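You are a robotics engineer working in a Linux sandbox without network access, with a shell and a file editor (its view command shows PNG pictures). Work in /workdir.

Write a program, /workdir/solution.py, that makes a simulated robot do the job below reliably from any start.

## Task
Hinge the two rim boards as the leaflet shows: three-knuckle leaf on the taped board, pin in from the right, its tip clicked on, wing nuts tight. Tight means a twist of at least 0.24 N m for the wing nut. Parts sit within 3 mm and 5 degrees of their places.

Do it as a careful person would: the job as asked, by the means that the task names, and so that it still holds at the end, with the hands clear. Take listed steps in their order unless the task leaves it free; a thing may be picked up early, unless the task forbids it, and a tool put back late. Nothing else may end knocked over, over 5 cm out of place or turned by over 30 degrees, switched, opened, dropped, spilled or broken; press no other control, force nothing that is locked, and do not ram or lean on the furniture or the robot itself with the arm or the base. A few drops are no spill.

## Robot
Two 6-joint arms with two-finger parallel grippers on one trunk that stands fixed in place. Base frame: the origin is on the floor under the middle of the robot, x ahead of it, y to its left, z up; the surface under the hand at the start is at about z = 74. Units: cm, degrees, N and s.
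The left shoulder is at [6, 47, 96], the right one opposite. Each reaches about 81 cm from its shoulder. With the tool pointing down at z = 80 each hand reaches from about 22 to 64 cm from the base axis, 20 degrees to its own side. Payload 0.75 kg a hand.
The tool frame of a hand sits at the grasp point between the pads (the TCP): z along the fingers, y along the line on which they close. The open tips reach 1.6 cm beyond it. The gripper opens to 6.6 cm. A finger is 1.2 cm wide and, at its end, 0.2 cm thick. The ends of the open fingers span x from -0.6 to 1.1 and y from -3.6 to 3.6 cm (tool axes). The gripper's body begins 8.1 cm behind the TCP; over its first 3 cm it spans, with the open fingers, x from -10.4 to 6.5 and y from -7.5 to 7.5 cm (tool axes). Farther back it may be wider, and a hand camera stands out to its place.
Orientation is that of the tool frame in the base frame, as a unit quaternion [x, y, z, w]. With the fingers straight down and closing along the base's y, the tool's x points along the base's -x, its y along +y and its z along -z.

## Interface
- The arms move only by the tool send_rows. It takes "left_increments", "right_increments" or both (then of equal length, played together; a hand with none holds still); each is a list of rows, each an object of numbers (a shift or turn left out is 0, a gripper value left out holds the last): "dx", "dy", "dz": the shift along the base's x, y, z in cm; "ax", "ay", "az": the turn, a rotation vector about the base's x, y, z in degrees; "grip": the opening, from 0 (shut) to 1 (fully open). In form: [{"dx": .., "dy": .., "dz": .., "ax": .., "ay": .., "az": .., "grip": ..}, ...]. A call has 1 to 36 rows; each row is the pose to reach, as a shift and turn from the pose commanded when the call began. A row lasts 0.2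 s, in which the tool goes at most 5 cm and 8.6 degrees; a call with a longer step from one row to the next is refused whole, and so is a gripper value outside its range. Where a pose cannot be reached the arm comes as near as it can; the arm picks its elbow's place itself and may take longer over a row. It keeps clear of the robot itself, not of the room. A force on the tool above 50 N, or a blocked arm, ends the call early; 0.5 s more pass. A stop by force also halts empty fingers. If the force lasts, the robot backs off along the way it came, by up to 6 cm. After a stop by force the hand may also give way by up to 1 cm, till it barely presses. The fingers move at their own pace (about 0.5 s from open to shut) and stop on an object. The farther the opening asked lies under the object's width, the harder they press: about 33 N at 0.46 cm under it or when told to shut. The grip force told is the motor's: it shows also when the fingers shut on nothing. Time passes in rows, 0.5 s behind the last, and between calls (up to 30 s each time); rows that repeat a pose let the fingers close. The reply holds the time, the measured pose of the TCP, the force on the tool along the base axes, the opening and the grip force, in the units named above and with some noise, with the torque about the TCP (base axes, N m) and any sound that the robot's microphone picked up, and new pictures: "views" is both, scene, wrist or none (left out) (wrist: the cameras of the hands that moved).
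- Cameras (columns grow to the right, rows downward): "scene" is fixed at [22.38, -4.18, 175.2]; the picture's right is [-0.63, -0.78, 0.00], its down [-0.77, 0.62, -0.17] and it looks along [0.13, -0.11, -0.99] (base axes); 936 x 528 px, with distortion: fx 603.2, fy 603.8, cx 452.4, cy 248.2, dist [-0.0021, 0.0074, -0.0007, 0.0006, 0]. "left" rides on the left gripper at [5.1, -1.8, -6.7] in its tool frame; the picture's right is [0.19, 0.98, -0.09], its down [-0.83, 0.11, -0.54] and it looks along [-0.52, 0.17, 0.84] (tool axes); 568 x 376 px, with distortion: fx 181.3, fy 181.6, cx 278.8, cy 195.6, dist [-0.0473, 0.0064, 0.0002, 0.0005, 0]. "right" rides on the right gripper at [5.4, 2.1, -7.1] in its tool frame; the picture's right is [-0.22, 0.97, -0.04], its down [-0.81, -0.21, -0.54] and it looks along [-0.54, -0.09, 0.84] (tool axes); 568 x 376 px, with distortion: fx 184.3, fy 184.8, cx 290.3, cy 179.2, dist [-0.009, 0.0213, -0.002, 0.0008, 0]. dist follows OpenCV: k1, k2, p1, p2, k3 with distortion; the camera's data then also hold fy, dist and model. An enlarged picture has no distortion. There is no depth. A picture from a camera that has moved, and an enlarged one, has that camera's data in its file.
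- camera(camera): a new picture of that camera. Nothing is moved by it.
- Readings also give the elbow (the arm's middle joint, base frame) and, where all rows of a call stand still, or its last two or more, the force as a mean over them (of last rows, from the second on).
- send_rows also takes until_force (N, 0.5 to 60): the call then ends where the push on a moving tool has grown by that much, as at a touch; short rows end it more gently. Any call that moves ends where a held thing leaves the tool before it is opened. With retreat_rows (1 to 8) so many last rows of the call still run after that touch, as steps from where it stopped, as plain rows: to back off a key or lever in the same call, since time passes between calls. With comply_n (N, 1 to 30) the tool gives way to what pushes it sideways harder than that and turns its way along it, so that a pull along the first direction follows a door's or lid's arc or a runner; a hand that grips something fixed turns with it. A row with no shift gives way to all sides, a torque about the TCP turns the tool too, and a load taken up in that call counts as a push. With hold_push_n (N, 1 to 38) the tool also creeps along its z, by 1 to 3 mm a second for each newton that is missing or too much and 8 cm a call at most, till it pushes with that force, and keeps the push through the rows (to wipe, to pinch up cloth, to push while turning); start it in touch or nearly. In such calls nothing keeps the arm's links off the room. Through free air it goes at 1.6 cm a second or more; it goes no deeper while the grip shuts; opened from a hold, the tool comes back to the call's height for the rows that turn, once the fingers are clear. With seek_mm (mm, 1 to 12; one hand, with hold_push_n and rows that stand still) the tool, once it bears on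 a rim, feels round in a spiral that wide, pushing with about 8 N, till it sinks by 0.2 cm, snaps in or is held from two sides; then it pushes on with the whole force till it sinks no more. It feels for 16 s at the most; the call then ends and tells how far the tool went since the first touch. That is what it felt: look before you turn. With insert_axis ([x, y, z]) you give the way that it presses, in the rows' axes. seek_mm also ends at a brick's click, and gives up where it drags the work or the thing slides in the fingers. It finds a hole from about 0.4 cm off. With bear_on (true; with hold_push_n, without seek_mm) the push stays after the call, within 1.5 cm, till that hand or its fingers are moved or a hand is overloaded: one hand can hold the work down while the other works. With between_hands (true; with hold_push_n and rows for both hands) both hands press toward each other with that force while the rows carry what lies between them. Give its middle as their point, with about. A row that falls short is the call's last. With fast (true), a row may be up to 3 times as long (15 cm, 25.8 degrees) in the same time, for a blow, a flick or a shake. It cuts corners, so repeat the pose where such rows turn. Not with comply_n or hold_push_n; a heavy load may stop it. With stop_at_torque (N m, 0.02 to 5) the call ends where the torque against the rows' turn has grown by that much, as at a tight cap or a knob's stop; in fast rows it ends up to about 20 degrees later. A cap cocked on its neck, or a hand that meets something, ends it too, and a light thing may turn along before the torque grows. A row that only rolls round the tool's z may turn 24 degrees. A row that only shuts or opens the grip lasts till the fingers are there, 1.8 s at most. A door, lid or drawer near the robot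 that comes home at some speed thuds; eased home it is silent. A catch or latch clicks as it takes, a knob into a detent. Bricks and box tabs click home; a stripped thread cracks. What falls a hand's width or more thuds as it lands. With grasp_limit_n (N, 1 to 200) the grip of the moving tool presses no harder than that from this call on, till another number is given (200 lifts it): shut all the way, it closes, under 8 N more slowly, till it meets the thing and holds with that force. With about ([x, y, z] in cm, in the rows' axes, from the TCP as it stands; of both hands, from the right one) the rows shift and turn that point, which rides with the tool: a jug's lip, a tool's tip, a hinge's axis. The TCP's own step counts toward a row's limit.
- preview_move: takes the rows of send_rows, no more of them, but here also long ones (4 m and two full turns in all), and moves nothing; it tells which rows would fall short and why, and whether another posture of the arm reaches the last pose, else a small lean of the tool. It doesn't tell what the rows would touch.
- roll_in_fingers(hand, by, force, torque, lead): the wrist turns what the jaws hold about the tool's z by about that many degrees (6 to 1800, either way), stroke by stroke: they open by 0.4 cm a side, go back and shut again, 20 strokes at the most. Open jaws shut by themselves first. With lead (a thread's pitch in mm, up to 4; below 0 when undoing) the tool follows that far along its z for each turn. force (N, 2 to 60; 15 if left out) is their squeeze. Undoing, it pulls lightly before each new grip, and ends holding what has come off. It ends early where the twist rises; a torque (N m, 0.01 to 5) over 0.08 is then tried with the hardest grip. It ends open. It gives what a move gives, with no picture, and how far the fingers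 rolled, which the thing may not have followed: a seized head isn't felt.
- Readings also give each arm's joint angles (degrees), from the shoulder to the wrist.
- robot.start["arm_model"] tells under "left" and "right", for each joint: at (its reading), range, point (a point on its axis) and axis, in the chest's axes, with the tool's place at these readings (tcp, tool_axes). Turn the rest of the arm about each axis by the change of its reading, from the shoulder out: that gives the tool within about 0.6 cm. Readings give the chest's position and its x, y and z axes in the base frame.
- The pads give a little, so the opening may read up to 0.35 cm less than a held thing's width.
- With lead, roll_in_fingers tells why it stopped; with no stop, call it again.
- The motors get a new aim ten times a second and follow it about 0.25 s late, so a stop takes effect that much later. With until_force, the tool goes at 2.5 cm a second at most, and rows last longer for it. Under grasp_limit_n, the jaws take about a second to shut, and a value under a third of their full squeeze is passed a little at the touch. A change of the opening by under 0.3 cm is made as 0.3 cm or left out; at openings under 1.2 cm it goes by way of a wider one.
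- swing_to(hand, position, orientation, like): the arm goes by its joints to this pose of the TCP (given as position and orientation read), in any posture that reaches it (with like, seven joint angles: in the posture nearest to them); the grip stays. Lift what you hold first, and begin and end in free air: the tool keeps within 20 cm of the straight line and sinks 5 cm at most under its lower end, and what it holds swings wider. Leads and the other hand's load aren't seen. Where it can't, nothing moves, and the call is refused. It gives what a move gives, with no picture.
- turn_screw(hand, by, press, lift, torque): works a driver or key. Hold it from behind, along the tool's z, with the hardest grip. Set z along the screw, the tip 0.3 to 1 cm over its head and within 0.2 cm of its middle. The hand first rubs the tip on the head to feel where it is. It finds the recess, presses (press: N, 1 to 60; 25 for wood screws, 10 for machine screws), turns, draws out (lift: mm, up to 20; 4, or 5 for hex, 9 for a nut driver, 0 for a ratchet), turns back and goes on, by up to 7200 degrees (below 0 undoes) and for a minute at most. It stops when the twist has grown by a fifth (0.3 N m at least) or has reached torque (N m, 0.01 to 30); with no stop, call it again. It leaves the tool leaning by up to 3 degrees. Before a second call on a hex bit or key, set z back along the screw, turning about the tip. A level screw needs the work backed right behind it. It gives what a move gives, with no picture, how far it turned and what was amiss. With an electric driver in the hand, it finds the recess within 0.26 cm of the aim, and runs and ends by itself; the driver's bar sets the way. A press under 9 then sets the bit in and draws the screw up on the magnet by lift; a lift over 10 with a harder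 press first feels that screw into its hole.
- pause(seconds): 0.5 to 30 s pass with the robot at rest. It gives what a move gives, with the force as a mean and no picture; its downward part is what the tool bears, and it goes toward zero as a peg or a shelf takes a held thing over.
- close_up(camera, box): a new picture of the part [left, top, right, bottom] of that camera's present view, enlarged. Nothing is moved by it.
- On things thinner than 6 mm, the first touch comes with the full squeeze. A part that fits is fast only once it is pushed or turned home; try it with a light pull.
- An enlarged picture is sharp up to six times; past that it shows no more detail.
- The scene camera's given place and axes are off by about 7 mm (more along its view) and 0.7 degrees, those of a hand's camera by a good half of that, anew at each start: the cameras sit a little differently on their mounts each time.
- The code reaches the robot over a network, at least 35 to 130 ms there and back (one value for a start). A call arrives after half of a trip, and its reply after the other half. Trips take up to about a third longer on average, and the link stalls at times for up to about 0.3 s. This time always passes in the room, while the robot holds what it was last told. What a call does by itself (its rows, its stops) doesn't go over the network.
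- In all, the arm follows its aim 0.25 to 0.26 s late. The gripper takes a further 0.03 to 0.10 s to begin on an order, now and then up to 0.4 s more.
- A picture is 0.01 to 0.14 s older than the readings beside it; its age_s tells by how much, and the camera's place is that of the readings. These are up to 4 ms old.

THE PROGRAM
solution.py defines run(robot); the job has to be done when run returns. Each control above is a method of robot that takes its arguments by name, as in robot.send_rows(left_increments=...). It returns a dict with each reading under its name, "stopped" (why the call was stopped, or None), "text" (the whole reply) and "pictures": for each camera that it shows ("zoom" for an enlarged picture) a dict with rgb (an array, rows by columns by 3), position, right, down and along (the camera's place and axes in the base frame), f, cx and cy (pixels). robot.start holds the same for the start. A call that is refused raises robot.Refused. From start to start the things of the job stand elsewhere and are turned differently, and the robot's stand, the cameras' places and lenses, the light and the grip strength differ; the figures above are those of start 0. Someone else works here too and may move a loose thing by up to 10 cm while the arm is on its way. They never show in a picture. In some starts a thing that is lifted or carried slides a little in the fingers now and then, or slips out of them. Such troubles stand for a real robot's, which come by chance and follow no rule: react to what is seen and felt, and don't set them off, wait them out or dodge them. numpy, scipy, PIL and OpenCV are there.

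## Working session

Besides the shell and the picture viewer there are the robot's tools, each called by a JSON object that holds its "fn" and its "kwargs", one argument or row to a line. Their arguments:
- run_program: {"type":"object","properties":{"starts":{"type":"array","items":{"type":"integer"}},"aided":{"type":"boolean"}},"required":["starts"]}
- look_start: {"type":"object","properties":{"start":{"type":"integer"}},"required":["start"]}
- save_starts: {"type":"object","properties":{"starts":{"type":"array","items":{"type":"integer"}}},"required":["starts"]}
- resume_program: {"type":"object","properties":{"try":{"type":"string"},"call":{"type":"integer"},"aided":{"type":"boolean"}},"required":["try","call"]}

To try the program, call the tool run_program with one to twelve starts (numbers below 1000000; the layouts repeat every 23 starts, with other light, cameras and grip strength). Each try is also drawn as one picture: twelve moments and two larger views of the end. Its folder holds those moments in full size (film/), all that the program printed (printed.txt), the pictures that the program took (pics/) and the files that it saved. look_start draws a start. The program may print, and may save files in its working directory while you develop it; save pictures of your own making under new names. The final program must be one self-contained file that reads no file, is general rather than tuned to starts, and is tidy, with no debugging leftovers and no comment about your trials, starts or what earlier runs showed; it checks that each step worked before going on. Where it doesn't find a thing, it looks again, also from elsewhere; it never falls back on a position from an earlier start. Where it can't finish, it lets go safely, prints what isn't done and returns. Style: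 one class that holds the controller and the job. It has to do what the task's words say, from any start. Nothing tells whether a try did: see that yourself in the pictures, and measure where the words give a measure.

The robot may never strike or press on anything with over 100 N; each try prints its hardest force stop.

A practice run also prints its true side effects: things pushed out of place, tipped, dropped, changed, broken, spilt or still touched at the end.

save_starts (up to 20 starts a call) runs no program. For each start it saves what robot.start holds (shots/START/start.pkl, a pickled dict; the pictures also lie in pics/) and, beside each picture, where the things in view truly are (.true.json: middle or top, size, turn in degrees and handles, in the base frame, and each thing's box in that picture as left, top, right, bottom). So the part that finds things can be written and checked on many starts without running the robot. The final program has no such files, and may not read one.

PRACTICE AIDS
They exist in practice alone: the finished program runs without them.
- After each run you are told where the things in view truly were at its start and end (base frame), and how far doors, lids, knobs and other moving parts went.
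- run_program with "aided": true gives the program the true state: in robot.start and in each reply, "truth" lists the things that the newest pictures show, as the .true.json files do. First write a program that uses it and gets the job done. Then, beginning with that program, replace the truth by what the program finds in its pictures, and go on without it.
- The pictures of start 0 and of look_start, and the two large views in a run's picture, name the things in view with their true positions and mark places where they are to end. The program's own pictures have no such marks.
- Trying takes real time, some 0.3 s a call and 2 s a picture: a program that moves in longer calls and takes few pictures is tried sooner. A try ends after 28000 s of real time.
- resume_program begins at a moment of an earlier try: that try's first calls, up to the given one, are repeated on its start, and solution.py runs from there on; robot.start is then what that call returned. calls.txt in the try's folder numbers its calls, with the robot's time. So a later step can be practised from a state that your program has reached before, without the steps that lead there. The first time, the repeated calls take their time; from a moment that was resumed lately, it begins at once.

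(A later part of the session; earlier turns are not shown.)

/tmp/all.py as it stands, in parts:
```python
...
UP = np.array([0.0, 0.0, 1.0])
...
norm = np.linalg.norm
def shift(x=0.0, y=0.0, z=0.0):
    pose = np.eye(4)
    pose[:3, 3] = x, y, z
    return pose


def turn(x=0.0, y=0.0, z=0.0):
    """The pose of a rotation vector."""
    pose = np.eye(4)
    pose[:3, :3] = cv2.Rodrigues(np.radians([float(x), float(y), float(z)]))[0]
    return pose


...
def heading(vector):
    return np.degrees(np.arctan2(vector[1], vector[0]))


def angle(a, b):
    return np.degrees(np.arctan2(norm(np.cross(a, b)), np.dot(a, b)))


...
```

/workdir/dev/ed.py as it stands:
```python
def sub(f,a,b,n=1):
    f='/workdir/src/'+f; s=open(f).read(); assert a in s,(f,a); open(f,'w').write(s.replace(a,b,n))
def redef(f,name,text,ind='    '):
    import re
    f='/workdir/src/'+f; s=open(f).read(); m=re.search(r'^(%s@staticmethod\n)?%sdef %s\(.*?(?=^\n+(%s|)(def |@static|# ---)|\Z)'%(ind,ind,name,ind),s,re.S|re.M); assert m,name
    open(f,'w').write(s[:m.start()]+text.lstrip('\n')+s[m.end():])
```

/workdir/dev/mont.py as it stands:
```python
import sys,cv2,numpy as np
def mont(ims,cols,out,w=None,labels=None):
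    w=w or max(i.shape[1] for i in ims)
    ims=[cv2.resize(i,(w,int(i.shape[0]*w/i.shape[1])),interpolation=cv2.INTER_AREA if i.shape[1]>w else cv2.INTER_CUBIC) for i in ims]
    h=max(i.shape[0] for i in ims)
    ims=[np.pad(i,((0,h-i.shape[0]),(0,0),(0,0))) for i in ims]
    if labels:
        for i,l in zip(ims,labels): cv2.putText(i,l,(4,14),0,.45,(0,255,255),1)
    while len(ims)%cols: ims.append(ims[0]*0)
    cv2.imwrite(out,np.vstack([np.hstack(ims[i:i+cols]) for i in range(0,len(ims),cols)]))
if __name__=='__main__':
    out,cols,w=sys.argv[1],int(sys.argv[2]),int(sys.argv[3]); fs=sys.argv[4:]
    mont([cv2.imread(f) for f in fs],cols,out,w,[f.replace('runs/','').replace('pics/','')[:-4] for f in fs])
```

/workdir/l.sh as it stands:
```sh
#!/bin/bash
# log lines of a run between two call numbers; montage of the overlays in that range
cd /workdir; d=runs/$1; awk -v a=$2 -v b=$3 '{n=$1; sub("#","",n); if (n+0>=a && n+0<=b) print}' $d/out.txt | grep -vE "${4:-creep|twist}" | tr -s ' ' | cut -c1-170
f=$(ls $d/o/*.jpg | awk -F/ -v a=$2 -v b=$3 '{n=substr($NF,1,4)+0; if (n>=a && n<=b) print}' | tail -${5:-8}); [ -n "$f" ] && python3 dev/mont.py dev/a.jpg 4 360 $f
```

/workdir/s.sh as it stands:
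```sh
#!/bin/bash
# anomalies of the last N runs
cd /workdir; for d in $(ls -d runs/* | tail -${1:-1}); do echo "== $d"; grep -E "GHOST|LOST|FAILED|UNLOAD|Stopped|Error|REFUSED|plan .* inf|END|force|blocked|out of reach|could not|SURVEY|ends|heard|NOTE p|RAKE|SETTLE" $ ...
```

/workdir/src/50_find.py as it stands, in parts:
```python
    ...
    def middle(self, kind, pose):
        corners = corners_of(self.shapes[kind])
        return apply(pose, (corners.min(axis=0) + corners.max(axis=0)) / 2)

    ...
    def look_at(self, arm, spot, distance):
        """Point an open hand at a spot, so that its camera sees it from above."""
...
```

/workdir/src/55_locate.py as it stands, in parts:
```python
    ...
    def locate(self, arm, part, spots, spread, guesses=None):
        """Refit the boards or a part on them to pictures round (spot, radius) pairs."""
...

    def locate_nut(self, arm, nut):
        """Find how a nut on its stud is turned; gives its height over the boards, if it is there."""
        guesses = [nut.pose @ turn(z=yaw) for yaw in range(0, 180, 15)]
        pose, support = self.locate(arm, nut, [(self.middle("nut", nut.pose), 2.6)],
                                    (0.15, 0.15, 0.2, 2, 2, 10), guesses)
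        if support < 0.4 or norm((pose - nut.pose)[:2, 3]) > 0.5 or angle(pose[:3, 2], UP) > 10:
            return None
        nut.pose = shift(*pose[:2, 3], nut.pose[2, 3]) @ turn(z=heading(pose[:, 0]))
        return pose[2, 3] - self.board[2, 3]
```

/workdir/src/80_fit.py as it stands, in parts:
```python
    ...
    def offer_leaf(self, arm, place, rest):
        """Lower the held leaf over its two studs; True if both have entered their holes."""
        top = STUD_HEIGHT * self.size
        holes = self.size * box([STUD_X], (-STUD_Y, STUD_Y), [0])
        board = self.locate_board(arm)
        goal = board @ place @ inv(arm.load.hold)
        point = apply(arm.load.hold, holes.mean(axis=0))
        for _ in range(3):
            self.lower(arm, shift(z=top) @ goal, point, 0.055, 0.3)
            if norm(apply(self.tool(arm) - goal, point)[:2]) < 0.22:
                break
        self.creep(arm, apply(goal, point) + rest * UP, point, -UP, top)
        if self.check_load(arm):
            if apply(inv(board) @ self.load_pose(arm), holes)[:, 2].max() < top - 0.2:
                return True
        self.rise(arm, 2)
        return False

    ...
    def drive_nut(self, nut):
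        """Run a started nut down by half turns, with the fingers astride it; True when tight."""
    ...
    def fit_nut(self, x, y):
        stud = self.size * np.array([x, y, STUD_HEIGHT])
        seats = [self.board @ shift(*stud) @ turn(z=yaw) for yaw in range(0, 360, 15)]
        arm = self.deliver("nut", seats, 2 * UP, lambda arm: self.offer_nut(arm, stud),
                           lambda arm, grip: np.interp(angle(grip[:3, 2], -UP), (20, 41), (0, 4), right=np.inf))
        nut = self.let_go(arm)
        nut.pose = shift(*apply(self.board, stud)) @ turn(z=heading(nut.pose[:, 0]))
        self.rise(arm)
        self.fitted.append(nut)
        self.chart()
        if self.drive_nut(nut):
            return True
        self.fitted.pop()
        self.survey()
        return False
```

{"fn": "run_program", "kwargs": {
  "starts": [245,251,230,231,232,233,234,235,236,237,238,239]
}}

```text
start 245: the program ran to its end; ended at 2471 s after 1282 calls; force stops 0; side effects: none; picture: runs/062_start245/film.png
truly, at the start (base frame, cm): three-knuckle stage hinge leaf middle [37.7, 30.5, 76.5], turned -173.0 degrees; two-knuckle stage hinge leaf middle [50.6, 31.5, 76.5], turned 79.0 degrees; ball-head pin middle [32.1, 9.8, 75.6], turned -17.0 degrees; pin tip middle [28.9, 20.8, 74.8], turned -105.0 degrees; wing nut middle [39.4, -3.5, 74.7], turned 165.0 degrees; wing nut middle [34.0, -2.5, 74.7], turned 171.0 degrees; wing nut middle [44.9, -1.5, 74.7], turned -127.0 degrees; wing nut middle [47.6, -8.7, 74.7], turned -17.0 degrees; leaf rest middle [44.8, 30.8, 74.9], turned -92.0 degrees; cross screwdriver middle [42.6, 40.7, 75.5], turned 1.0 degrees; cross-head screw middle [43.9, 50.0, 75.9], turned -89.0 degrees; cross-head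 screw middle [47.2, 50.1, 75.9], turned -89.0 degrees; cross-head screw middle [40.5, 50.0, 75.9], turned -89.0 degrees; cross-head screw middle [50.5, 50.2, 75.9], turned -89.0 degrees; pin rest middle [32.0, 9.5, 75.0], turned -107.0 degrees; screw block middle [45.5, 50.1, 75.0], turned -89.0 degrees
truly, at the end (base frame, cm): three-knuckle stage hinge leaf middle [52.4, 13.6, 78.7], turned -86.0 degrees; two-knuckle stage hinge leaf middle [47.9, 13.1, 78.7], turned -85.0 degrees; ball-head pin middle [50.2, 13.0, 78.7], turned 4.0 degrees; pin tip middle [49.7, 19.0, 78.7], turned -175.0 degrees; wing nut middle [47.0, 10.0, 79.1], turned 118.0 degrees; wing nut middle [53.4, 16.5, 79.1], turned 149.0 degrees; wing nut middle [46.4, 15.9, 79.1], turned 85.0 degrees; wing nut middle [53.9, 10.6, 79.1], turned -38.0 degrees; cross-head screw middle [40.5, 50.0, 75.9], turned -89.0 degrees; cross screwdriver middle [42.6, 40.7, 75.5], turned 1.0 degrees; cross-head screw middle [43.9, 50.0, 75.9], turned -89.0 degrees; wedge middle [34.1, 61.3, 74.8], turned -6.0 degrees; screw block middle [45.5, 50.1, 75.0], turned -89.0 degrees; cross-head screw middle [47.2, 50.1, 75.9], turned -89.0 degrees; eye hook middle [28.3, 69.3, 76.1], turned -95.0 degrees; cross-head screw middle [50.5, 50.2, 75.9], turned -89.0 degrees

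start 251: the program ran to its end; ended at 2220 s after 1251 calls; force stops 2, the hardest at 59 N; side effects: none; picture: runs/062_start251/film.png
truly, at the start (base frame, cm): three-knuckle stage hinge leaf middle [47.9, 21.2, 75.5], turned 89.0 degrees; two-knuckle stage hinge leaf middle [58.0, 17.4, 75.5], turned 77.0 degrees; ball-head pin middle [29.1, -11.3, 74.5], turned 5.0 degrees; pin tip middle [37.1, 0.6, 73.8], turned -83.0 degrees; wing nut middle [39.1, -13.6, 73.7], turned 115.0 degrees; wing nut middle [52.5, -17.5, 73.7], turned -117.0 degrees; wing nut middle [48.5, -10.7, 73.7], turned -129.0 degrees; wing nut middle [43.6, -16.9, 73.7], turned 179.0 degrees; pin rest middle [29.1, -11.6, 74.0], turned -85.0 degrees; leaf rest middle [54.1, 18.8, 74.0], turned -109.0 degrees; cross screwdriver middle [48.6, 31.6, 74.6], turned -8.0 degrees; cross-head screw middle [48.9, 39.7, 75.0], turned -111.0 degrees; cross-head screw middle [52.1, 38.5, 75.0], turned -111.0 degrees; cross-head screw middle [55.4, 37.2, 75.0], turned -111.0 degrees; screw block middle [53.8, 37.8, 74.1], turned -111.0 degrees; cross-head screw middle [58.7, 36.0, 75.0], turned -111.0 degrees
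truly, at the end (base frame, cm): three-knuckle stage hinge leaf middle [50.8, 1.2, 77.3], turned -102.0 degrees; two-knuckle stage hinge leaf middle [46.8, 2.1, 77.3], turned -102.0 degrees; ball-head pin middle [48.8, 1.4, 77.4], turned 168.0 degrees; pin tip middle [49.9, 6.6, 77.4], turned 1.0 degrees; wing nut middle [52.6, 3.6, 77.7], turned -7.0 degrees; wing nut middle [46.3, 4.9, 77.7], turned -11.0 degrees; wing nut middle [51.4, -1.7, 77.7], turned -59.0 degrees; wing nut middle [45.2, -0.4, 77.7], turned -65.0 degrees; wedge middle [44.7, 54.9, 73.9], turned 32.0 degrees; cross-head screw middle [48.9, 39.7, 75.0], turned -111.0 degrees; cross screwdriver middle [48.6, 31.6, 74.6], turned -8.0 degrees; cross-head screw middle [52.1, 38.5, 75.0], turned -111.0 degrees; screw block middle [53.8, 37.8, 74.1], turned -111.0 degrees; cross-head screw middle [55.4, 37.2, 75.0], turned -111.0 degrees; eye hook middle [45.7, 69.1, 75.3], turned -113.0 degrees; cross-head screw middle [58.7, 36.0, 75.0], turned -111.0 degrees

start 230: the program ran to its end; ended at 2120 s after 1145 calls; force stops 0; side effects: none; picture: runs/062_start230/film.png
truly, at the start (base frame, cm): three-knuckle stage hinge leaf middle [39.2, 6.2, 76.5], turned 98.0 degrees; two-knuckle stage hinge leaf middle [49.8, 1.9, 76.5], turned 103.0 degrees; ball-head pin middle [32.1, -16.1, 75.4], turned -29.0 degrees; pin tip middle [38.1, -4.3, 74.7], turned 93.0 degrees; wing nut middle [38.1, -30.6, 74.6], turned 141.0 degrees; wing nut middle [27.6, -30.3, 74.6], turned 11.0 degrees; wing nut middle [46.8, -37.0, 74.6], turned -66.0 degrees; wing nut middle [51.3, -44.2, 74.6], turned -33.0 degrees; leaf rest middle [45.0, 3.4, 74.9], turned -110.0 degrees; cross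 screwdriver middle [47.0, 15.8, 75.4], turned -44.0 degrees; pin rest middle [32.0, -16.3, 74.9], turned -119.0 degrees; cross-head screw middle [54.7, 22.8, 75.9], turned -79.0 degrees; wedge middle [44.0, 30.8, 74.8], turned -55.0 degrees; cross-head screw middle [58.0, 23.4, 75.9], turned -79.0 degrees; screw block middle [59.7, 23.7, 74.9], turned -79.0 degrees; cross-head screw middle [61.4, 24.1, 75.9], turned -79.0 degrees
truly, at the end (base frame, cm): three-knuckle stage hinge leaf middle [49.3, -16.5, 78.4], turned -104.0 degrees; two-knuckle stage hinge leaf middle [45.1, -15.6, 78.4], turned -103.0 degrees; ball-head pin middle [47.2, -16.3, 78.5], turned 162.0 degrees; pin tip middle [48.5, -10.7, 78.5], turned -16.0 degrees; wing nut middle [44.6, -12.6, 78.8], turned -61.0 degrees; wing nut middle [43.3, -18.2, 78.8], turned -67.0 degrees; wing nut middle [51.1, -14.1, 78.8], turned -95.0 degrees; wing nut middle [49.9, -19.7, 78.8], turned 106.0 degrees; eye hook middle [45.6, 45.9, 76.1], turned -51.0 degrees; wedge middle [44.0, 30.8, 74.8], turned -55.0 degrees; pin rest middle [32.0, -16.3, 74.9], turned -119.0 degrees; hanger block middle [63.4, 51.5, 78.2], turned 167.0 degrees; cross-head screw middle [54.7, 22.8, 75.9], turned -79.0 degrees; cross screwdriver middle [47.0, 15.8, 75.4], turned -44.0 degrees; cross-head screw middle [58.0, 23.4, 75.9], turned -79.0 degrees

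start 231: the program ran to its end; ended at 1967 s after 1099 calls; force stops 0; side effects: none; picture: runs/062_start231/film.png
truly, at the start (base frame, cm): three-knuckle stage hinge leaf middle [43.2, 21.3, 76.7], turned -55.0 degrees; two-knuckle stage hinge leaf middle [55.3, 18.2, 76.7], turned 89.0 degrees; ball-head pin middle [29.5, -1.2, 75.7], turned -4.0 degrees; pin tip middle [35.8, 11.2, 75.1], turned -10.0 degrees; wing nut middle [30.2, -11.8, 74.8], turned 17.0 degrees; wing nut middle [35.1, -18.7, 74.8], turned 77.0 degrees; wing nut middle [40.1, -9.8, 74.8], turned -75.0 degrees; wing nut middle [39.3, -22.1, 74.8], turned -94.0 degrees; pin rest middle [29.4, -1.5, 75.1], turned -94.0 degrees; leaf rest middle [49.5, 19.5, 75.1], turned -108.0 degrees; leaflet middle [66.5, -3.2, 86.8], turned -104.0 degrees; cross screwdriver middle [49.4, 30.0, 75.7], turned -14.0 degrees; cross-head screw middle [52.8, 36.7, 76.1], turned -100.0 degrees; cross-head screw middle [56.3, 36.1, 76.1], turned -100.0 degrees; screw block middle [58.0, 35.8, 75.1], turned -100.0 degrees; cross-head screw middle [59.7, 35.5, 76.1], turned -100.0 degrees
truly, at the end (base frame, cm): three-knuckle stage hinge leaf middle [47.7, -2.0, 78.8], turned -104.0 degrees; two-knuckle stage hinge leaf middle [43.4, -0.9, 78.8], turned -104.0 degrees; ball-head pin middle [45.5, -1.8, 78.9], turned 166.0 degrees; pin tip middle [46.9, 3.9, 78.9], turned 168.0 degrees; wing nut middle [43.0, 2.2, 79.2], turned 65.0 degrees; wing nut middle [41.5, -3.5, 79.2], turned -68.0 degrees; wing nut middle [49.7, 0.5, 79.2], turned 0.0 degrees; wing nut middle [48.2, -5.2, 79.2], turned 7.0 degrees; wedge middle [47.3, 47.0, 75.0], turned -7.0 degrees; eye hook middle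 [46.9, 61.3, 76.3], turned -62.0 degrees; cross-head screw middle [52.8, 36.7, 76.1], turned -100.0 degrees; cross screwdriver middle [49.4, 30.0, 75.7], turned -14.0 degrees; cross-head screw middle [56.3, 36.1, 76.1], turned -100.0 degrees; screw block middle [58.0, 35.8, 75.1], turned -100.0 degrees; cross-head screw middle [59.7, 35.5, 76.1], turned -100.0 degrees; leaf rest middle [49.6, 19.5, 75.1], turned -108.0 degrees

start 232: the program ran to its end; ended at 2260 s after 1244 calls; force stops 0; side effects: none; picture: runs/062_start232/film.png
truly, at the start (base frame, cm): three-knuckle stage hinge leaf middle [36.2, 27.8, 77.1], turned -88.0 degrees; two-knuckle stage hinge leaf middle [48.0, 29.9, 77.1], turned 164.0 degrees; ball-head pin middle [29.4, -0.1, 76.1], turned -21.0 degrees; pin tip middle [26.1, 17.3, 75.3], turned -171.0 degrees; wing nut middle [37.9, -1.4, 75.1], turned -22.0 degrees; wing nut middle [35.2, -9.8, 75.1], turned 27.0 degrees; wing nut middle [55.5, 1.5, 75.1], turned -161.0 degrees; wing nut middle [50.6, -6.1, 75.1], turned 97.0 degrees; pin rest middle [29.3, -0.3, 75.5], turned -111.0 degrees; leaf rest middle [41.6, 29.2, 75.4], turned -80.0 degrees; cross screwdriver middle [31.7, 43.7, 76.0], turned -19.0 degrees; cross-head screw middle [38.7, 50.2, 76.5], turned -63.0 degrees; cross-head screw middle [41.9, 51.9, 76.5], turned -63.0 degrees; cross-head screw middle [45.2, 53.6, 76.5], turned -63.0 degrees; screw block middle [43.6, 52.7, 75.5], turned -63.0 degrees
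truly, at the end (base frame, cm): three-knuckle stage hinge leaf middle [45.9, 12.0, 79.3], turned -85.0 degrees; two-knuckle stage hinge leaf middle [41.2, 11.5, 79.3], turned -84.0 degrees; ball-head pin middle [43.6, 11.5, 79.4], turned -175.0 degrees; pin tip middle [43.0, 17.7, 79.4], turned -175.0 degrees; wing nut middle [46.9, 15.2, 79.7], turned -10.0 degrees; wing nut middle [39.7, 14.4, 79.7], turned -91.0 degrees; wing nut middle [40.3, 8.3, 79.7], turned 149.0 degrees; wing nut middle [47.5, 9.0, 79.7], turned 8.0 degrees; cross screwdriver middle [31.7, 43.7, 76.0], turned -19.0 degrees; cross-head screw middle [38.7, 50.2, 76.5], turned -63.0 degrees; cross-head screw middle [41.9, 51.9, 76.5], turned -63.0 degrees; screw block middle [43.6, 52.7, 75.5], turned -63.0 degrees; cross-head screw middle [45.2, 53.6, 76.5], turned -63.0 degrees; wedge middle [23.5, 64.8, 75.4], turned 26.0 degrees; cross-head screw middle [48.4, 55.2, 76.5], turned -63.0 degrees; leaf rest middle [41.6, 29.2, 75.4], turned -80.0 degrees

start 233: the program ran to its end; ended at 2675 s after 1367 calls; force stops 0; side effects: none; picture: runs/062_start233/film.png
truly, at the start (base frame, cm): three-knuckle stage hinge leaf middle [36.3, 24.9, 76.8], turned -56.0 degrees; two-knuckle stage hinge leaf middle [46.2, 27.0, 76.8], turned 76.0 degrees; ball-head pin middle [40.4, -15.1, 75.8], turned 1.0 degrees; pin tip middle [35.9, 5.9, 75.1], turned 147.0 degrees; wing nut middle [50.2, -16.9, 75.0], turned -45.0 degrees; wing nut middle [32.1, -9.4, 75.2], turned -50.0 degrees; wing nut middle [59.3, -9.6, 75.0], turned 49.0 degrees; wing nut middle [64.7, -19.3, 75.0], turned 33.0 degrees; pin rest middle [40.4, -15.4, 75.3], turned -89.0 degrees; leaf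 rest middle [41.4, 25.7, 75.2], turned -84.0 degrees; cross screwdriver middle [39.8, 34.1, 75.8], turned 10.0 degrees
truly, at the end (base frame, cm): three-knuckle stage hinge leaf middle [51.1, 4.1, 78.7], turned -81.0 degrees; two-knuckle stage hinge leaf middle [46.9, 3.4, 78.7], turned -81.0 degrees; ball-head pin middle [49.1, 3.4, 78.8], turned -171.0 degrees; pin tip middle [48.2, 8.8, 78.8], turned 10.0 degrees; wing nut middle [51.8, 7.0, 79.1], turned 21.0 degrees; wing nut middle [46.3, 0.4, 79.1], turned 50.0 degrees; wing nut middle [45.4, 5.9, 79.1], turned -145.0 degrees; wing nut middle [52.7, 1.5, 79.1], turned 104.0 degrees; cross-head screw middle [35.5, 43.4, 76.2], turned -81.0 degrees; wedge middle [30.2, 54.5, 75.2], turned 25.0 degrees; cross-head screw middle [38.8, 43.9, 76.2], turned -81.0 degrees; cross-head screw middle [42.1, 44.4, 76.2], turned -81.0 degrees; screw block middle [40.5, 44.2, 75.3], turned -81.0 degrees; cross-head screw middle [45.5, 44.9, 76.2], turned -81.0 degrees; cross screwdriver middle [39.8, 34.1, 75.8], turned 10.0 degrees; eye hook middle [28.2, 67.2, 76.4], turned -77.0 degrees

start 234: the program ran to its end; ended at 1915 s after 1082 calls; force stops 0; side effects: none; picture: runs/062_start234/film.png
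truly, at the start (base frame, cm): three-knuckle stage hinge leaf middle [37.6, 21.8, 75.6], turned -68.0 degrees; two-knuckle stage hinge leaf middle [46.6, 24.6, 75.6], turned 72.0 degrees; ball-head pin middle [37.7, -6.4, 74.6], turned -5.0 degrees; pin tip middle [33.7, 13.9, 73.9], turned 91.0 degrees; wing nut middle [44.0, -4.0, 73.8], turned 3.0 degrees; wing nut middle [36.5, -15.5, 73.8], turned 7.0 degrees; wing nut middle [51.5, -5.0, 74.1], turned 16.0 degrees; wing nut middle [63.3, -5.2, 73.8], turned -14.0 degrees; leaf rest middle [42.9, 23.6, 74.0], turned -76.0 degrees; cross screwdriver middle [43.7, 34.7, 74.8], turned 13.0 degrees; cross-head screw middle [49.0, 42.0, 75.3], turned -109.0 degrees; cross-head screw middle [45.3, 43.2, 75.3], turned -109.0 degrees; cross-head screw middle [41.7, 44.5, 75.3], turned -109.0 degrees; screw block middle [43.5, 43.8, 74.3], turned -109.0 degrees; cross-head screw middle [38.1, 45.7, 75.3], turned -109.0 degrees; pin rest middle [37.6, -6.7, 74.1], turned -95.0 degrees
truly, at the end (base frame, cm): three-knuckle stage hinge leaf middle [54.2, 9.7, 77.6], turned -82.0 degrees; two-knuckle stage hinge leaf middle [49.9, 8.9, 77.6], turned -82.0 degrees; ball-head pin middle [52.1, 9.0, 77.7], turned 8.0 degrees; pin tip middle [51.3, 14.5, 77.7], turned -173.0 degrees; wing nut middle [55.8, 7.0, 78.0], turned 35.0 degrees; wing nut middle [54.9, 12.6, 78.0], turned -159.0 degrees; wing nut middle [49.2, 5.9, 78.0], turned 50.0 degrees; wing nut middle [48.3, 11.5, 78.0], turned 21.0 degrees; wedge middle [28.1, 53.3, 74.1], turned -34.0 degrees; cross-head screw middle [38.1, 45.7, 75.3], turned -109.0 degrees; cross-head screw middle [41.7, 44.5, 75.3], turned -109.0 degrees; screw block middle [43.5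, 43.8, 74.3], turned -109.0 degrees; cross-head screw middle [45.3, 43.2, 75.3], turned -109.0 degrees; cross screwdriver middle [43.7, 34.7, 74.8], turned 13.0 degrees; cross-head screw middle [49.0, 42.0, 75.3], turned -109.0 degrees; eye hook middle [24.1, 75.3, 75.6], turned -77.0 degrees

start 235: the program ran to its end; ended at 2721 s after 1748 calls; force stops 0; side effects: none; picture: runs/062_start235/film.png
truly, at the start (base frame, cm): three-knuckle stage hinge leaf middle [37.5, 22.4, 75.8], turned -153.0 degrees; two-knuckle stage hinge leaf middle [49.2, 22.7, 75.8], turned 95.0 degrees; ball-head pin middle [28.3, -3.5, 74.7], turned -170.0 degrees; pin tip middle [29.6, 12.0, 73.9], turned 0.0 degrees; wing nut middle [35.7, -15.5, 73.8], turned -77.0 degrees; wing nut middle [25.6, -13.2, 73.8], turned 174.0 degrees; wing nut middle [45.4, -3.2, 73.8], turned 45.0 degrees; wing nut middle [53.8, -17.8, 73.8], turned -165.0 degrees; leaf rest middle [42.6, 22.4, 74.1], turned -85.0 degrees; pin rest middle [28.4, -3.7, 74.1], turned -80.0 degrees; cross screwdriver middle [37.6, 31.8, 74.6], turned 19.0 degrees; leaflet middle [69.7, 1.6, 87.1], turned -89.0 degrees; screw block middle [47.0, 43.0, 74.1], turned -65.0 degrees
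truly, at the end (base frame, cm): three-knuckle stage hinge leaf middle [46.7, 5.2, 77.7], turned -90.0 degrees; two-knuckle stage hinge leaf middle [42.4, 5.1, 77.7], turned -90.0 degrees; ball-head pin middle [44.6, 4.9, 77.8], turned -180.0 degrees; pin tip middle [44.5, 10.6, 77.7], turned 176.0 degrees; wing nut middle [47.9, 8.0, 78.1], turned -112.0 degrees; wing nut middle [26.7, -13.1, 73.8], turned 148.0 degrees; wing nut middle [48.0, 2.3, 78.1], turned -18.0 degrees; wing nut middle [36.2, 2.0, 77.8], turned -111.0 degrees; wedge middle [25.7, 52.0, 74.0], turned 33.0 degrees; cross-head screw middle [42.3, 40.8, 75.1], turned -65.0 degrees; cross-head screw middle [45.4, 42.3, 75.1], turned -65.0 degrees; eye hook middle [23.8, 64.8, 75.3], turned -90.0 degrees; cross screwdriver middle [37.6, 31.8, 74.6], turned 19.0 degrees; screw block middle [47.0, 43.0, 74.1], turned -65.0 degrees; cross-head screw middle [48.5, 43.7, 75.1], turned -65.0 degrees; cross-head screw middle [51.6, 45.2, 75.1], turned -65.0 degrees

start 236: the program ran to its end; ended at 4669 s after 2289 calls; force stops 0; side effects: none; picture: runs/062_start236/film.png
truly, at the start (base frame, cm): three-knuckle stage hinge leaf middle [55.7, 19.6, 77.3], turned 22.0 degrees; two-knuckle stage hinge leaf middle [65.4, 9.7, 77.3], turned -78.0 degrees; ball-head pin middle [38.6, 1.9, 76.3], turned -10.0 degrees; pin tip middle [53.3, 7.9, 75.5], turned 40.0 degrees; wing nut middle [50.5, -14.8, 75.4], turned 139.0 degrees; wing nut middle [41.6, -22.1, 75.4], turned 169.0 degrees; wing nut middle [52.9, -19.9, 75.4], turned -121.0 degrees; wing nut middle [55.3, -24.3, 75.4], turned -74.0 degrees; pin rest middle [38.4, 2.1, 75.7], turned -148.0 degrees; leaf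 rest middle [61.1, 14.2, 75.6], turned -138.0 degrees; cross screwdriver middle [67.1, 25.9, 76.3], turned -37.0 degrees
truly, at the end (base frame, cm): three-knuckle stage hinge leaf middle [57.2, -7.1, 79.4], turned -125.0 degrees; two-knuckle stage hinge leaf middle [53.6, -4.5, 79.4], turned -125.0 degrees; ball-head pin middle [55.2, -6.1, 79.5], turned -35.0 degrees; pin tip middle [58.6, -1.3, 79.5], turned 143.0 degrees; wing nut middle [54.3, -1.4, 79.9], turned 159.0 degrees; wing nut middle [60.0, -5.5, 79.9], turned 150.0 degrees; wing nut middle [56.5, -10.3, 79.9], turned -76.0 degrees; wing nut middle [50.8, -6.3, 79.9], turned 178.0 degrees

start 237: the program ran to its end; ended at 2519 s after 1401 calls; force stops 1, the hardest at 50 N; side effects: none; picture: runs/062_start237/film.png
truly, at the start (base frame, cm): three-knuckle stage hinge leaf middle [42.7, 21.1, 76.4], turned 87.0 degrees; two-knuckle stage hinge leaf middle [52.9, 22.5, 76.4], turned 102.0 degrees; ball-head pin middle [33.4, 2.8, 75.3], turned 48.0 degrees; pin tip middle [31.8, 20.8, 74.7], turned 94.0 degrees; wing nut middle [43.8, -6.5, 74.5], turned -24.0 degrees; wing nut middle [60.4, -8.3, 74.5], turned -113.0 degrees; wing nut middle [53.3, -3.7, 74.5], turned -39.0 degrees; wing nut middle [44.8, -12.7, 74.5], turned -171.0 degrees; pin rest middle [33.5, 2.5, 74.8], turned -42.0 degrees; cross screwdriver middle [41.4, 31.2, 75.3], turned 11.0 degrees; cross-head screw middle [35.3, 37.0, 75.8], turned -44.0 degrees; leaf rest middle [48.0, 21.9, 74.7], turned -78.0 degrees; cross-head screw middle [37.8, 39.6, 75.8], turned -44.0 degrees; cross-head screw middle [40.3, 42.1, 75.8], turned -44.0 degrees; screw block middle [39.0, 40.8, 74.8],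 turned -44.0 degrees; cross-head screw middle [42.7, 44.7, 75.8], turned -44.0 degrees
truly, at the end (base frame, cm): three-knuckle stage hinge leaf middle [52.3, 6.0, 78.4], turned -81.0 degrees; two-knuckle stage hinge leaf middle [48.0, 5.2, 78.4], turned -80.0 degrees; ball-head pin middle [50.2, 5.2, 78.5], turned 9.0 degrees; pin tip middle [49.3, 10.9, 78.5], turned -171.0 degrees; wing nut middle [54.1, 3.2, 78.8], turned -66.0 degrees; wing nut middle [47.3, 2.0, 78.8], turned 10.0 degrees; wing nut middle [53.0, 9.0, 78.8], turned -20.0 degrees; wing nut middle [46.3, 7.8, 78.8], turned 178.0 degrees; wedge middle [31.0, 52.7, 74.7], turned 1.0 degrees; cross-head screw middle [37.8, 39.6, 75.8], turned -44.0 degrees; cross-head screw middle [35.3, 37.0, 75.8], turned -44.0 degrees; cross-head screw middle [40.3, 42.1, 75.8], turned -44.0 degrees; screw block middle [39.0, 40.8, 74.8], turned -44.0 degrees; cross-head screw middle [42.7, 44.7, 75.8], turned -44.0 degrees; cross screwdriver middle [41.4, 31.2, 75.3], turned 11.0 degrees; eye hook middle [20.8, 67.1, 76.0], turned -44.0 degrees

start 238: the program ran to its end; ended at 2293 s after 1246 calls; force stops 0; side effects: none; picture: runs/062_start238/film.png
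truly, at the start (base frame, cm): three-knuckle stage hinge leaf middle [35.0, 25.6, 77.1], turned -102.0 degrees; two-knuckle stage hinge leaf middle [46.4, 25.2, 77.1], turned 76.0 degrees; ball-head pin middle [32.2, 0.8, 76.1], turned -14.0 degrees; pin tip middle [28.1, -8.3, 75.4], turned 118.0 degrees; wing nut middle [47.3, -10.9, 75.3], turned -45.0 degrees; wing nut middle [33.3, -8.9, 75.3], turned -75.0 degrees; wing nut middle [41.9, -5.3, 75.5], turned -168.0 degrees; wing nut middle [40.6, -10.9, 75.3], turned -20.0 degrees; pin rest middle [32.1, 0.6, 75.6], turned -104.0 degrees; leaf rest middle [40.3, 25.1, 75.5], turned -96.0 degrees; cross screwdriver middle [44.3, 34.1, 76.1], turned 0.0 degrees; cross-head screw middle [36.0, 42.6, 76.6], turned -98.0 degrees; cross-head screw middle [39.4, 42.2, 76.6], turned -98.0 degrees; cross-head screw middle [42.8, 41.7, 76.6], turned -98.0 degrees; screw block middle [41.1, 41.9, 75.6], turned -98.0 degrees; cross-head screw middle [46.1, 41.3, 76.6], turned -98.0 degrees
truly, at the end (base frame, cm): three-knuckle stage hinge leaf middle [49.3, 4.7, 79.1], turned -83.0 degrees; two-knuckle stage hinge leaf middle [45.0, 4.1, 79.1], turned -83.0 degrees; ball-head pin middle [47.2, 4.0, 79.2], turned -173.0 degrees; pin tip middle [46.5, 9.7, 79.2], turned -173.0 degrees; wing nut middle [43.4, 6.7, 79.5], turned -8.0 degrees; wing nut middle [50.1, 7.6, 79.5], turned -146.0 degrees; wing nut middle [44.2, 1.1, 79.5], turned -128.0 degrees; wing nut middle [50.8, 2.0, 79.5], turned 155.0 degrees; cross-head screw middle [36.0, 42.6, 76.6], turned -98.0 degrees; wedge middle [32.1, 50.9, 75.5], turned 19.0 degrees; cross-head screw middle [39.4, 42.2, 76.6], turned -98.0 degrees; cross-head screw middle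 [42.8, 41.7, 76.6], turned -98.0 degrees; screw block middle [41.1, 41.9, 75.6], turned -98.0 degrees; cross-head screw middle [46.1, 41.3, 76.6], turned -98.0 degrees; cross screwdriver middle [44.3, 34.1, 76.1], turned 0.0 degrees; eye hook middle [22.7, 70.4, 76.8], turned -112.0 degrees

start 239: the program ran to its end; ended at 3199 s after 1780 calls; force stops 0; side effects: none; picture: runs/062_start239/film.png
truly, at the start (base frame, cm): three-knuckle stage hinge leaf middle [41.5, 27.0, 76.5], turned -70.0 degrees; two-knuckle stage hinge leaf middle [55.0, 27.4, 76.5], turned -149.0 degrees; ball-head pin middle [36.8, 1.5, 75.5], turned -161.0 degrees; pin tip middle [34.2, 17.6, 74.8], turned 178.0 degrees; wing nut middle [44.7, -3.6, 74.6], turned 170.0 degrees; wing nut middle [47.6, -9.0, 74.6], turned 120.0 degrees; wing nut middle [59.6, -10.0, 74.6], turned 112.0 degrees; wing nut middle [66.0, -13.7, 74.6], turned 104.0 degrees; leaf rest middle [48.0, 27.4, 74.8], turned -93.0 degrees; cross screwdriver middle [46.9, 37.4, 75.6], turned 6.0 degrees; pin rest middle [37.0, 1.3, 75.0], turned -71.0 degrees; cross-head screw middle [48.2, 46.2, 76.1], turned -80.0 degrees; wedge middle [35.4, 51.5, 74.9], turned 12.0 degrees; screw block middle [53.9, 47.2, 75.1], turned -80.0 degrees; cross-head screw middle [59.6, 48.2, 76.1], turned -80.0 degrees
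truly, at the end (base frame, cm): three-knuckle stage hinge leaf middle [56.3, 7.3, 78.7], turned -88.0 degrees; two-knuckle stage hinge leaf middle [51.7, 7.0, 78.7], turned -88.0 degrees; ball-head pin middle [54.0, 6.9, 78.8], turned -178.0 degrees; pin tip middle [53.8, 13.0, 78.8], turned 5.0 degrees; wing nut middle [50.3, 10.0, 79.2], turned -163.0 degrees; wing nut middle [57.7, 4.2, 79.2], turned -156.0 degrees; wing nut middle [57.4, 10.3, 79.2], turned 171.0 degrees; wing nut middle [50.5, 3.9, 79.2], turned 153.0 degrees; wedge middle [35.4, 51.5, 74.9], turned 12.0 degrees; cross-head screw middle [48.2, 46.2, 76.1], turned -80.0 degrees; cross screwdriver middle [46.9, 37.4, 75.6], turned 6.0 degrees; eye hook middle [33.6, 67.8, 76.4], turned -54.0 degrees; cross-head screw middle [52.0, 46.9, 76.1], turned -80.0 degrees; screw block middle [53.9, 47.2, 75.1], turned -80.0 degrees; cross-head screw middle [55.8, 47.5, 76.1], turned -80.0 degrees; leaf rest middle [48.0, 27.4, 74.8], turned -93.0 degrees
```

```bash
cd /workdir; ./s.sh 12 900
```

```text
== runs/062_start230
#99 SURVEY|#190 LOST AT PICK 0.0 5.097| #503 ['heard: snap']| #681 ["right OOR the arm can't take that pose from this posture; short by 0.0 cm and 3.0 degrees)"]| #979 ["right OOR the arm can't take that pose from this posture; short by 0.0 cm and 3.0 degrees)"]|#1143 SETTLE -0.009|#1145 END 9 t 2120.4 real 2692|

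== runs/062_start231
#98 SURVEY|#143 OFFER FAILED leaf3|#143 UNLOAD leaf3 1.69| #458 ['heard: snap']|#473 inf nut|#473 RAKE 1.062|#1096 SETTLE 0.002|#1099 END 9 t 1966.5 real 2528|

== runs/062_start232
#98 SURVEY|#294 LOST AT PICK 0.0 1.572|#331 GHOST tip [36.53 9.86 79.37]|#359 SURVEY| #461 ['heard: snap']|#678 NOTE pick blocked|#1044 inf nut|#1044 RAKE 5.669|#1092 inf nut|#1092 RAKE 0.695|#1242 SETTLE -0.009|#1244 END 9 t 2260.3 real 2805|

== runs/062_start233
#100 SURVEY| #483 ['heard: snap']|#706 inf nut|#706 RAKE 2.302|#933 inf nut|#933 RAKE 2.576|#955 inf nut|#955 RAKE 2.014|#1157 GHOST nut [32.04 -9.88 75.38]|#1184 SURVEY|#1365 SETTLE -0.074|#1367 END 9 t 2674.8 real 3273|

== runs/062_start234
#98 SURVEY| #391 ['heard: snap']|#779 inf nut|#779 RAKE 7.291|#1080 SETTLE -0.032|#1082 END 9 t 1914.8 real 2517|

== runs/062_start235
#99 SURVEY|#208 OFFER FAILED leaf3| #474 ['heard: snap']|#490 inf nut|#490 RAKE 0.963|#669 inf nut|#669 RAKE 1.706|#944 SURVEY|#1023 OFFER FAILED nut|#1059 OFFER FAILED nut|#1076 OFFER FAILED nut|#1096 OFFER FAILED nut|#1096 UNLOAD nut 3.12|#1171 OFFER FAILED nut|#1205 OFFER FAILED nut|#1240 OFFER FAILED nut|#1274 OFFER FAILED nut|#1274 UNLOAD nut 2.96|#1336 OFFER FAILED nut|#1338 UNLOAD nut 2.77|#1368 UNLOAD nut 0.91|#1463 OFFER FAILED nut|#1493 OFFER FAILED nut|#1527 OFFER FAILED nut|#1561 OFFER FAILED nut|#1561 UNLOAD nut 3.08|#1631 OFFER FAILED nut|#1654 OFFER FAILED nut|#1693 OFFER FAILED nut|#1735 OFFER FAILED nut|#1735 UNLOAD nut 2.93| raise RuntimeError(f"the {NAMES[kind]} does not go on")|RuntimeError: the wing nut does not go on|Stopped: the wing nut does not go on.|#1748 END 5 t 2720.6 real 3517|

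== runs/062_start236
#98 SURVEY|#142 UNLOAD leaf3 1.71|#220 NOTE pick blocked|#237 NOTE pick blocked|#257 LOST AT PICK 0.0 4.372|#432 OFFER FAILED leaf2| #770 ['heard: snap']|#827 GHOST nut [46.46 -3.41 79.73]|#858 SURVEY|#923 inf nut|#923 RAKE 1.124|#1038 GHOST nut [46.35 -4.27 80.67]|#1069 SURVEY|#1123 LOST AT PICK 3.22 3.307|#1167 inf nut|#1167 RAKE 1.147|#1186 inf nut|#1186 RAKE 1.694|#1607 GHOST nut [68.96 23.97 75.78]|#1636 SURVEY|#1645 GHOST nut [ 55.26 -10.65 79.44]|#1675 SURVEY|#1680 GHOST nut [ 39.48 -39.24 75.52]|#1709 SURVEY|#1717 GHOST nut [67.81 24.82 75.78]|#1746 SURVEY|#1750 GHOST nut [ 38.13 -40.44 75.52]|#1778 SURVEY|#1787 GHOST nut [49.74 -6.69 79.44]|#1818 SURVEY|#1822 GHOST nut [63.67 27.64 75.52]|#1852 SURVEY|#1862 GHOST nut [50.76 -7.22 79.44]|#1891 SURVEY|#1901 GHOST nut [29.73 2.36 75.52]|#1930 SURVEY|#1934 GHOST nut [ 39.62 -40.36 75.52]|#1961 SURVEY|#2143 GHOST nut [ 30.01 -24.74 7

== runs/062_start237
#100 SURVEY| #281 ['(right hand) 50 N|#462 OFFER FAILED tip|#494 OFFER FAILED tip|#494 UNLOAD tip 1.41| #613 ['heard: snap']|#1163 inf nut|#1163 RAKE 3.415|#1182 inf nut|#1182 RAKE 3.051|#1281 OFFER FAILED nut|#1399 SETTLE -0.026|#1401 END 9 t 2518.5 real 3186|

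== runs/062_start238
#98 SURVEY|#193 OFFER FAILED leaf2| #395 ['heard: snap']|#1244 SETTLE -0.164|#1246 END 9 t 2293.2 real 2793|

== runs/062_start239
#100 SURVEY| #600 ['heard: snap']|#1410 SURVEY|#1412 inf nut|#1412 RAKE inf|#1439 SURVEY|#1441 inf nut|#1441 RAKE 4.965|#1463 inf nut|#1463 RAKE 2.44|#1483 inf nut|#1483 RAKE 2.178|#1503 inf nut|#1503 RAKE 1.961|#1728 SETTLE -0.221|#1778 SETTLE 0.001|#1780 END 9 t 3198.8 real 3538|

== runs/062_start245
#97 SURVEY|#316 GHOST tip [29.3 20.77 74.95]|#343 SURVEY| #442 ['heard: snap']|#1280 SETTLE -0.02|#1282 END 9 t 2470.6 real 2947|

== runs/062_start251
#100 SURVEY|#175 OFFER FAILED leaf3|#395 inf tip|#395 RAKE 1.328| #402 ['(left hand) 59 N|#407 inf tip|#407 RAKE 1.539| #411 ['(left hand) 50 N|#415 inf tip|#415 RAKE 1.349| #545 ['heard: snap']|#629 OFFER FAILED nut|#1249 SETTLE 0.01|#1251 END 9 t 2219.7 real 2863|
```

```bash
cd /workdir && ./l.sh 062_start235 800 946 "creep" 8 | tail -42 | cut -c1-120
```

```text
#868 twist 158.18 0.3 0.172
#869 twist 159.592 0.3 0.172
#870 twist 161.474 0.3 0.128
#871 twist 163.058 0.27 0.056
#872 twist 164.07 0.27 0.13
#873 twist 166.097 0.27 0.112
#874 twist 167.436 0.27 0.109
#875 stroke 9 False -48 184 [-0.09 0.12 -0.38] 0.231 0.172
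#878 locate nut [ 0. -0.01 -0.06 0.71 -0.24 10.66] 0.929
 #881 ['stopped in row 14 (left hand): the torque grew by the amount asked; the commanded pose is now the measured one']
#884 twist -17.592 1.29 0.44
#885 twist -16.092 1.29 0.474
#886 twist -14.665 1.29 0.562
#887 twist -13.581 1.25 0.566
#888 twist -11.549 1.25 0.552
#889 twist -10.462 1.25 0.603
#890 twist -9.808 1.25 0.49
#891 twist -8.466 1.25 0.546
#892 twist -6.542 1.18 0.492
#893 twist -5.187 1.18 0.554
#894 twist -4.068 1.18 0.616
#895 twist -3.419 1.18 0.426
#896 twist -1.451 1.18 0.416
#897 twist -0.829 1.14 0.619
#898 twist -0.061 1.14 0.471
#899 twist 0.761 1.14 0.633
#900 twist 1.432 1.14 0.484
#901 twist 2.491 1.14 0.643
#902 twist 3.227 1.14 0.476
#903 twist 4.155 1.14 0.677
#904 twist 4.878 1.14 0.522
#905 twist 5.502 1.14 0.63
#906 twist 6.128 1.14 0.563
#907 twist 6.98 1.14 0.682
#908 stroke 10 False -55 33 [-0.09 -0.08 0.01] 0.18 0.622
#911 locate nut [-0.02 -0.04 -0.01 -1.32 -0.12 -0.6 ] 0.39
#911 tight at None 0.622
#912 locate nut [-0.01 -0.04 -0.02 -1.08 -0.11 -0.08] 0.381
#914 locate nut [-0.03 -0.06 -0.06 -1.03 0.73 15.9 ] 0.36
#944 SURVEY [('nut', 0.83, 54.0, -17.0), ('nut', 0.79, 36.0, -15.0), ('nut', 0.8, 27.0, -13.0)]
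#946 sight nut 0.984 [-0.07 -0.04 0.19 0.03 -0.13 -2.56] h 0.824 [-1. -0. -0.] 1.0
#946 plan nut 9.035 right 3.197 10.008 (array([37.15, 2.13, 77.03]), 10, 70)
```

```bash
cd /workdir/runs/062_start235/o; python3 /workdir/dev/mont.py /workdir/dev/a.jpg 4 440 0878* 0911* 0912* 0914*; cd /workdir; grep -h "locate nut" runs/062_*/out.txt | awk '{s=int($NF*10)/10; h[s]++} END{for(x in h) print x, h[x]}' | sort -n | tr '\n' ';'
```

```text
0.2 2;0.3 3;0.4 1;0.6 1;0.8 32;0.9 290;
```

View /workdir/dev/a.jpg

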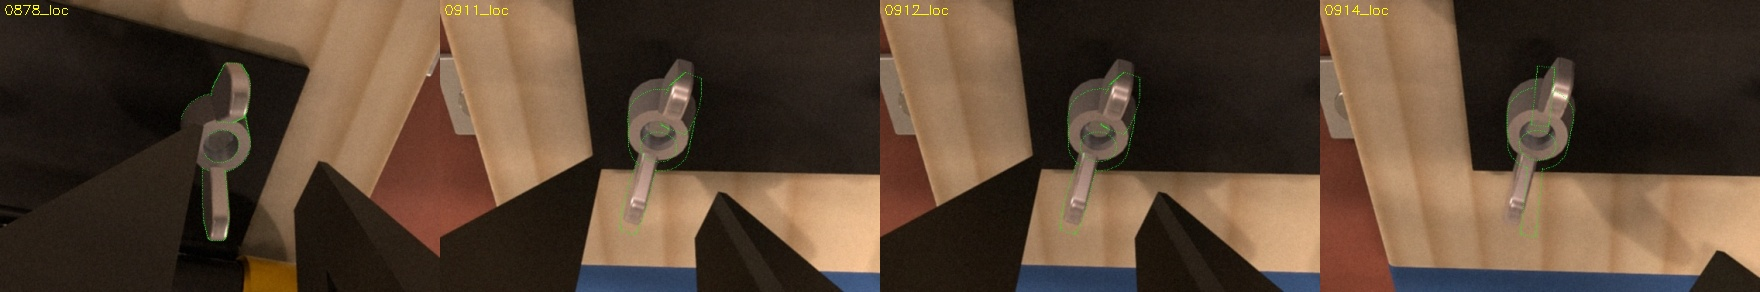

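```bash
cd /workdir && cat > /tmp/e.py <<'E'
import sys; sys.path.insert(0,'/workdir/dev')
from ed import *
redef('55_locate.py','locate_nut','''
    def locate_nut(self, arm, nut):
        """Find how a nut on its stud is turned; gives its height over the boards, if it is there."""
        for offsets in ([0], (-0.22, 0, 0.22)):
            guesses = [shift(x, y) @ nut.pose @ turn(z=yaw)
                       for x, y, yaw in product(offsets, offsets, range(0, 180, 15))]
            pose, support = self.locate(arm, nut, [(self.middle("nut", nut.pose), 2.6)],
                                        (0.15, 0.15, 0.2, 2, 2, 10), guesses)
            if support > 0.75:
                break
        if support < 0.5 or norm((pose - nut.pose)[:2, 3]) > 0.6 or angle(pose[:3, 2], UP) > 10:
            return None
        nut.pose = shift(*pose[:2, 3], nut.pose[2, 3]) @ turn(z=heading(pose[:, 0]))
        return pose[2, 3] - self.board[2, 3]
''')
sub('80_fit.py','''        if self.drive_nut(nut):
            return True
        self.fitted.pop()''','''        for _ in range(3):
            if self.drive_nut(nut):
                return True
            if not self.look_at(arm, nut.pose[:3, 3], 7) or self.locate_nut(arm, nut) is None:
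                break
        self.fitted.pop()''')
E
python3 /tmp/e.py; grep "locate nut" runs/062_*/out.txt | awk '$NF<0.7' | tr -s ' '; ./l.sh 062_start236 785 862 "creep|twist|NOTE" 12;  ./l.sh 062_start236 985 1125 "creep|twist|NOTE" 0 2>/dev/null; cd runs/062_start236;  python3 /workdir/dev/mont.py /workdir/dev/a.jpg 6 300 $(ls o/*.jpg | awk -F/ '{n=substr($NF,1,4)+0; if(n>=790&&n<=862||n>=1000&&n<=1075) print}' | head -24)
```

```text
runs/062_start232/out.txt:#569 locate nut [ 0.11 -0.02 -0.04 -3.49 -0.94 2.33] 0.648
runs/062_start235/out.txt:#911 locate nut [-0.02 -0.04 -0.01 -1.32 -0.12 -0.6 ] 0.39
runs/062_start235/out.txt:#912 locate nut [-0.01 -0.04 -0.02 -1.08 -0.11 -0.08] 0.381
runs/062_start235/out.txt:#914 locate nut [-0.03 -0.06 -0.06 -1.03 0.73 15.9 ] 0.36
runs/062_start239/out.txt:#1379 locate nut [ -0.05 -0. -0. -0.86 -0.67 119.83] 0.276
runs/062_start239/out.txt:#1381 locate nut [ -0.05 0. -0. -0.68 -0.51 120.18] 0.286
runs/062_start251/out.txt:#747 locate nut [ 0.06 -0.07 -0.06 0.22 0.78 8.65] 0.483
#786 sight nut 0.926 [-0.02 0.01 -0.09 -0.8 -1.28 -0.21] h 0.581 [-1. -0.02 0. ] 1.0
#800 at grip [-0.05 -0.03 0.02 -0.21 0.06 0.07]
#803 load nut 3.22 0.948 [-0. -0. 0.05 0.07 0.72 -0.4 ]
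#812 at drop [-0.04 0.04 -0.04 -0.66 0.68 0.24]
#817 sight nut 0.355 [ 0.72 1.73 0.5 -11.12 73.38 -62.63] h 4.516 [-0.95 -0.32 0. ] 1.0
#820 sight nut 0.515 [ 2.38 -3.6 0.92 -7.96 79.97 53.03] h 4.929 [-0.66 0.75 -0. ] 1.0
#825 sight nut 0.37 [ -1.71 0.35 0.54 -32.24 63.72 3.88] h 4.548 [-1. -0. -0.04] 1.0
#827 sight nut 0.443 [ 2.9 -3.82 0.92 -78.74 25.72 3.31] h 4.928 [-0.7 -0.7 -0.14] 1.0
#827 GHOST nut [46.46 -3.41 79.73]
#858 SURVEY [('nut', 0.84, 55.0, -24.0), ('nut', 0.83, 41.0, -22.0), ('nut', 0.74, 52.0, -20.0), ('nut', 0.56, 69.0, 24.0)]
#860 sight nut 0.988 [-0.03 0.06 0.05 -0.85 -1.18 4.14] h 0.705 [-1. 0.02 -0.02] 1.0
#860 plan nut 11.32 right 3.307 20.937 (array([46.2 , -3.59, 78.91]), 20, 50)
#862 sight nut 0.896 [-0.03 -0.01 -0.05 0.4 0.34 -0.22] h 0.621 [-1. -0. -0.01] 1.0
#986 at drop [-0.1 0.58 0.8 18.67 -2.09 16.99]
#992 sight nut 0.798 [ 0.3 0.97 -0.3 -85.75 -58.97 56.67] h 4.434 [-0.96 0.27 0.02] 1.0
#992 plan nut 12.573 left 3.307 19.573 (array([46.2 , -3.59, 78.91]), 20, 50)
#996 sight nut 0.707 [ -0.01 0.09 0.04 -11.39 1.65 0.39] h 4.509 [-0.96 0.28 -0.01] 0.962
#1014 at grip [ 0.02 -0.07 0.06 -0.07 -0.11 0.02]
#1017 load nut 3.2 0.781 [-0.24 -0.07 -0.04 12.32 1.04 -1.93]
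#1024 at drop [ 0.16 -0.4 0.88 -1.4 -7.14 10.68]
#1030 sight nut 0.578 [ 0.55 0.48 -1.31 -15.46 -2.84 31.34] h 3.626 [-0.05 -0.01 1. ] 1.0
#1033 sight nut 0.424 [ 3.13 -0.43 -0.72 45.84 50.19 33.57] h 4.209 [-0.99 -0.09 0.13] 1.0
#1036 sight nut 0.516 [ -0.72 1.53 -0.49 79.6 6.04 -53.68] h 4.445 [-0.97 -0.24 -0.02] 1.0
#1038 sight nut 0.543 [ 0.55 0.42 -1.05 -17.25 5.26 -30.02] h 3.887 [-0.01 -0.01 1. ] 1.0
#1038 GHOST nut [46.35 -4.27 80.67]
#1069 SURVEY [('nut', 0.83, 41.0, -22.0), ('nut', 0.74, 52.0, -20.0), ('nut', 0.56, 69.0, 24.0), ('nut', 0.54, 55.0, -11.0)]
#1071 sight nut 0.969 [-0.16 0.01 0.09 -1.04 0.36 -5.32] h 0.747 [-1. 0. -0.02] 1.0
#1071 plan nut 10.276 right 3.307 31.078 (array([46.2 , -3.59, 78.8 ]), 10, 50)
#1073 sight nut 0.937 [ 0.02 0.06 -0.08 0.63 -0.19 0.15] h 0.604 [-1. -0. -0.01] 1.0
#1084 at grip [ 0.03 0.04 -0.02 0.32 -0.06 0.04]
#1087 load nut 3.22 0.914 [-0.01 -0.01 0.08 0.22 -0.36 0.82]
#1101 at drop [ 0.47 0.24 0.86 1.64 -0.94 0.17]
#1107 sight nut 0.697 [-0.19 -0.09 0.4 -7.16 14.94 0.01] h 5.194 [-0.42 -0.05 0.91] 1.0
#1107 plan nut 4.338 right 3.307 6.103 None
#1110 sight nut 0.735 [-0.01 0.04 -0.21 -0.53 0.97 0.75] h 4.988 [-0.43 -0.06 0.9 ] 1.0
#1119 at grip [-0.24 -0.21 -0.87 -1.01 0.96 0.37]
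#1122 load nut 3.22 0.322 [ -0.03 -0.09 -0.1 -10.12 -8.74 14.21]
#1123 LOST AT PICK 3.22 3.307
```

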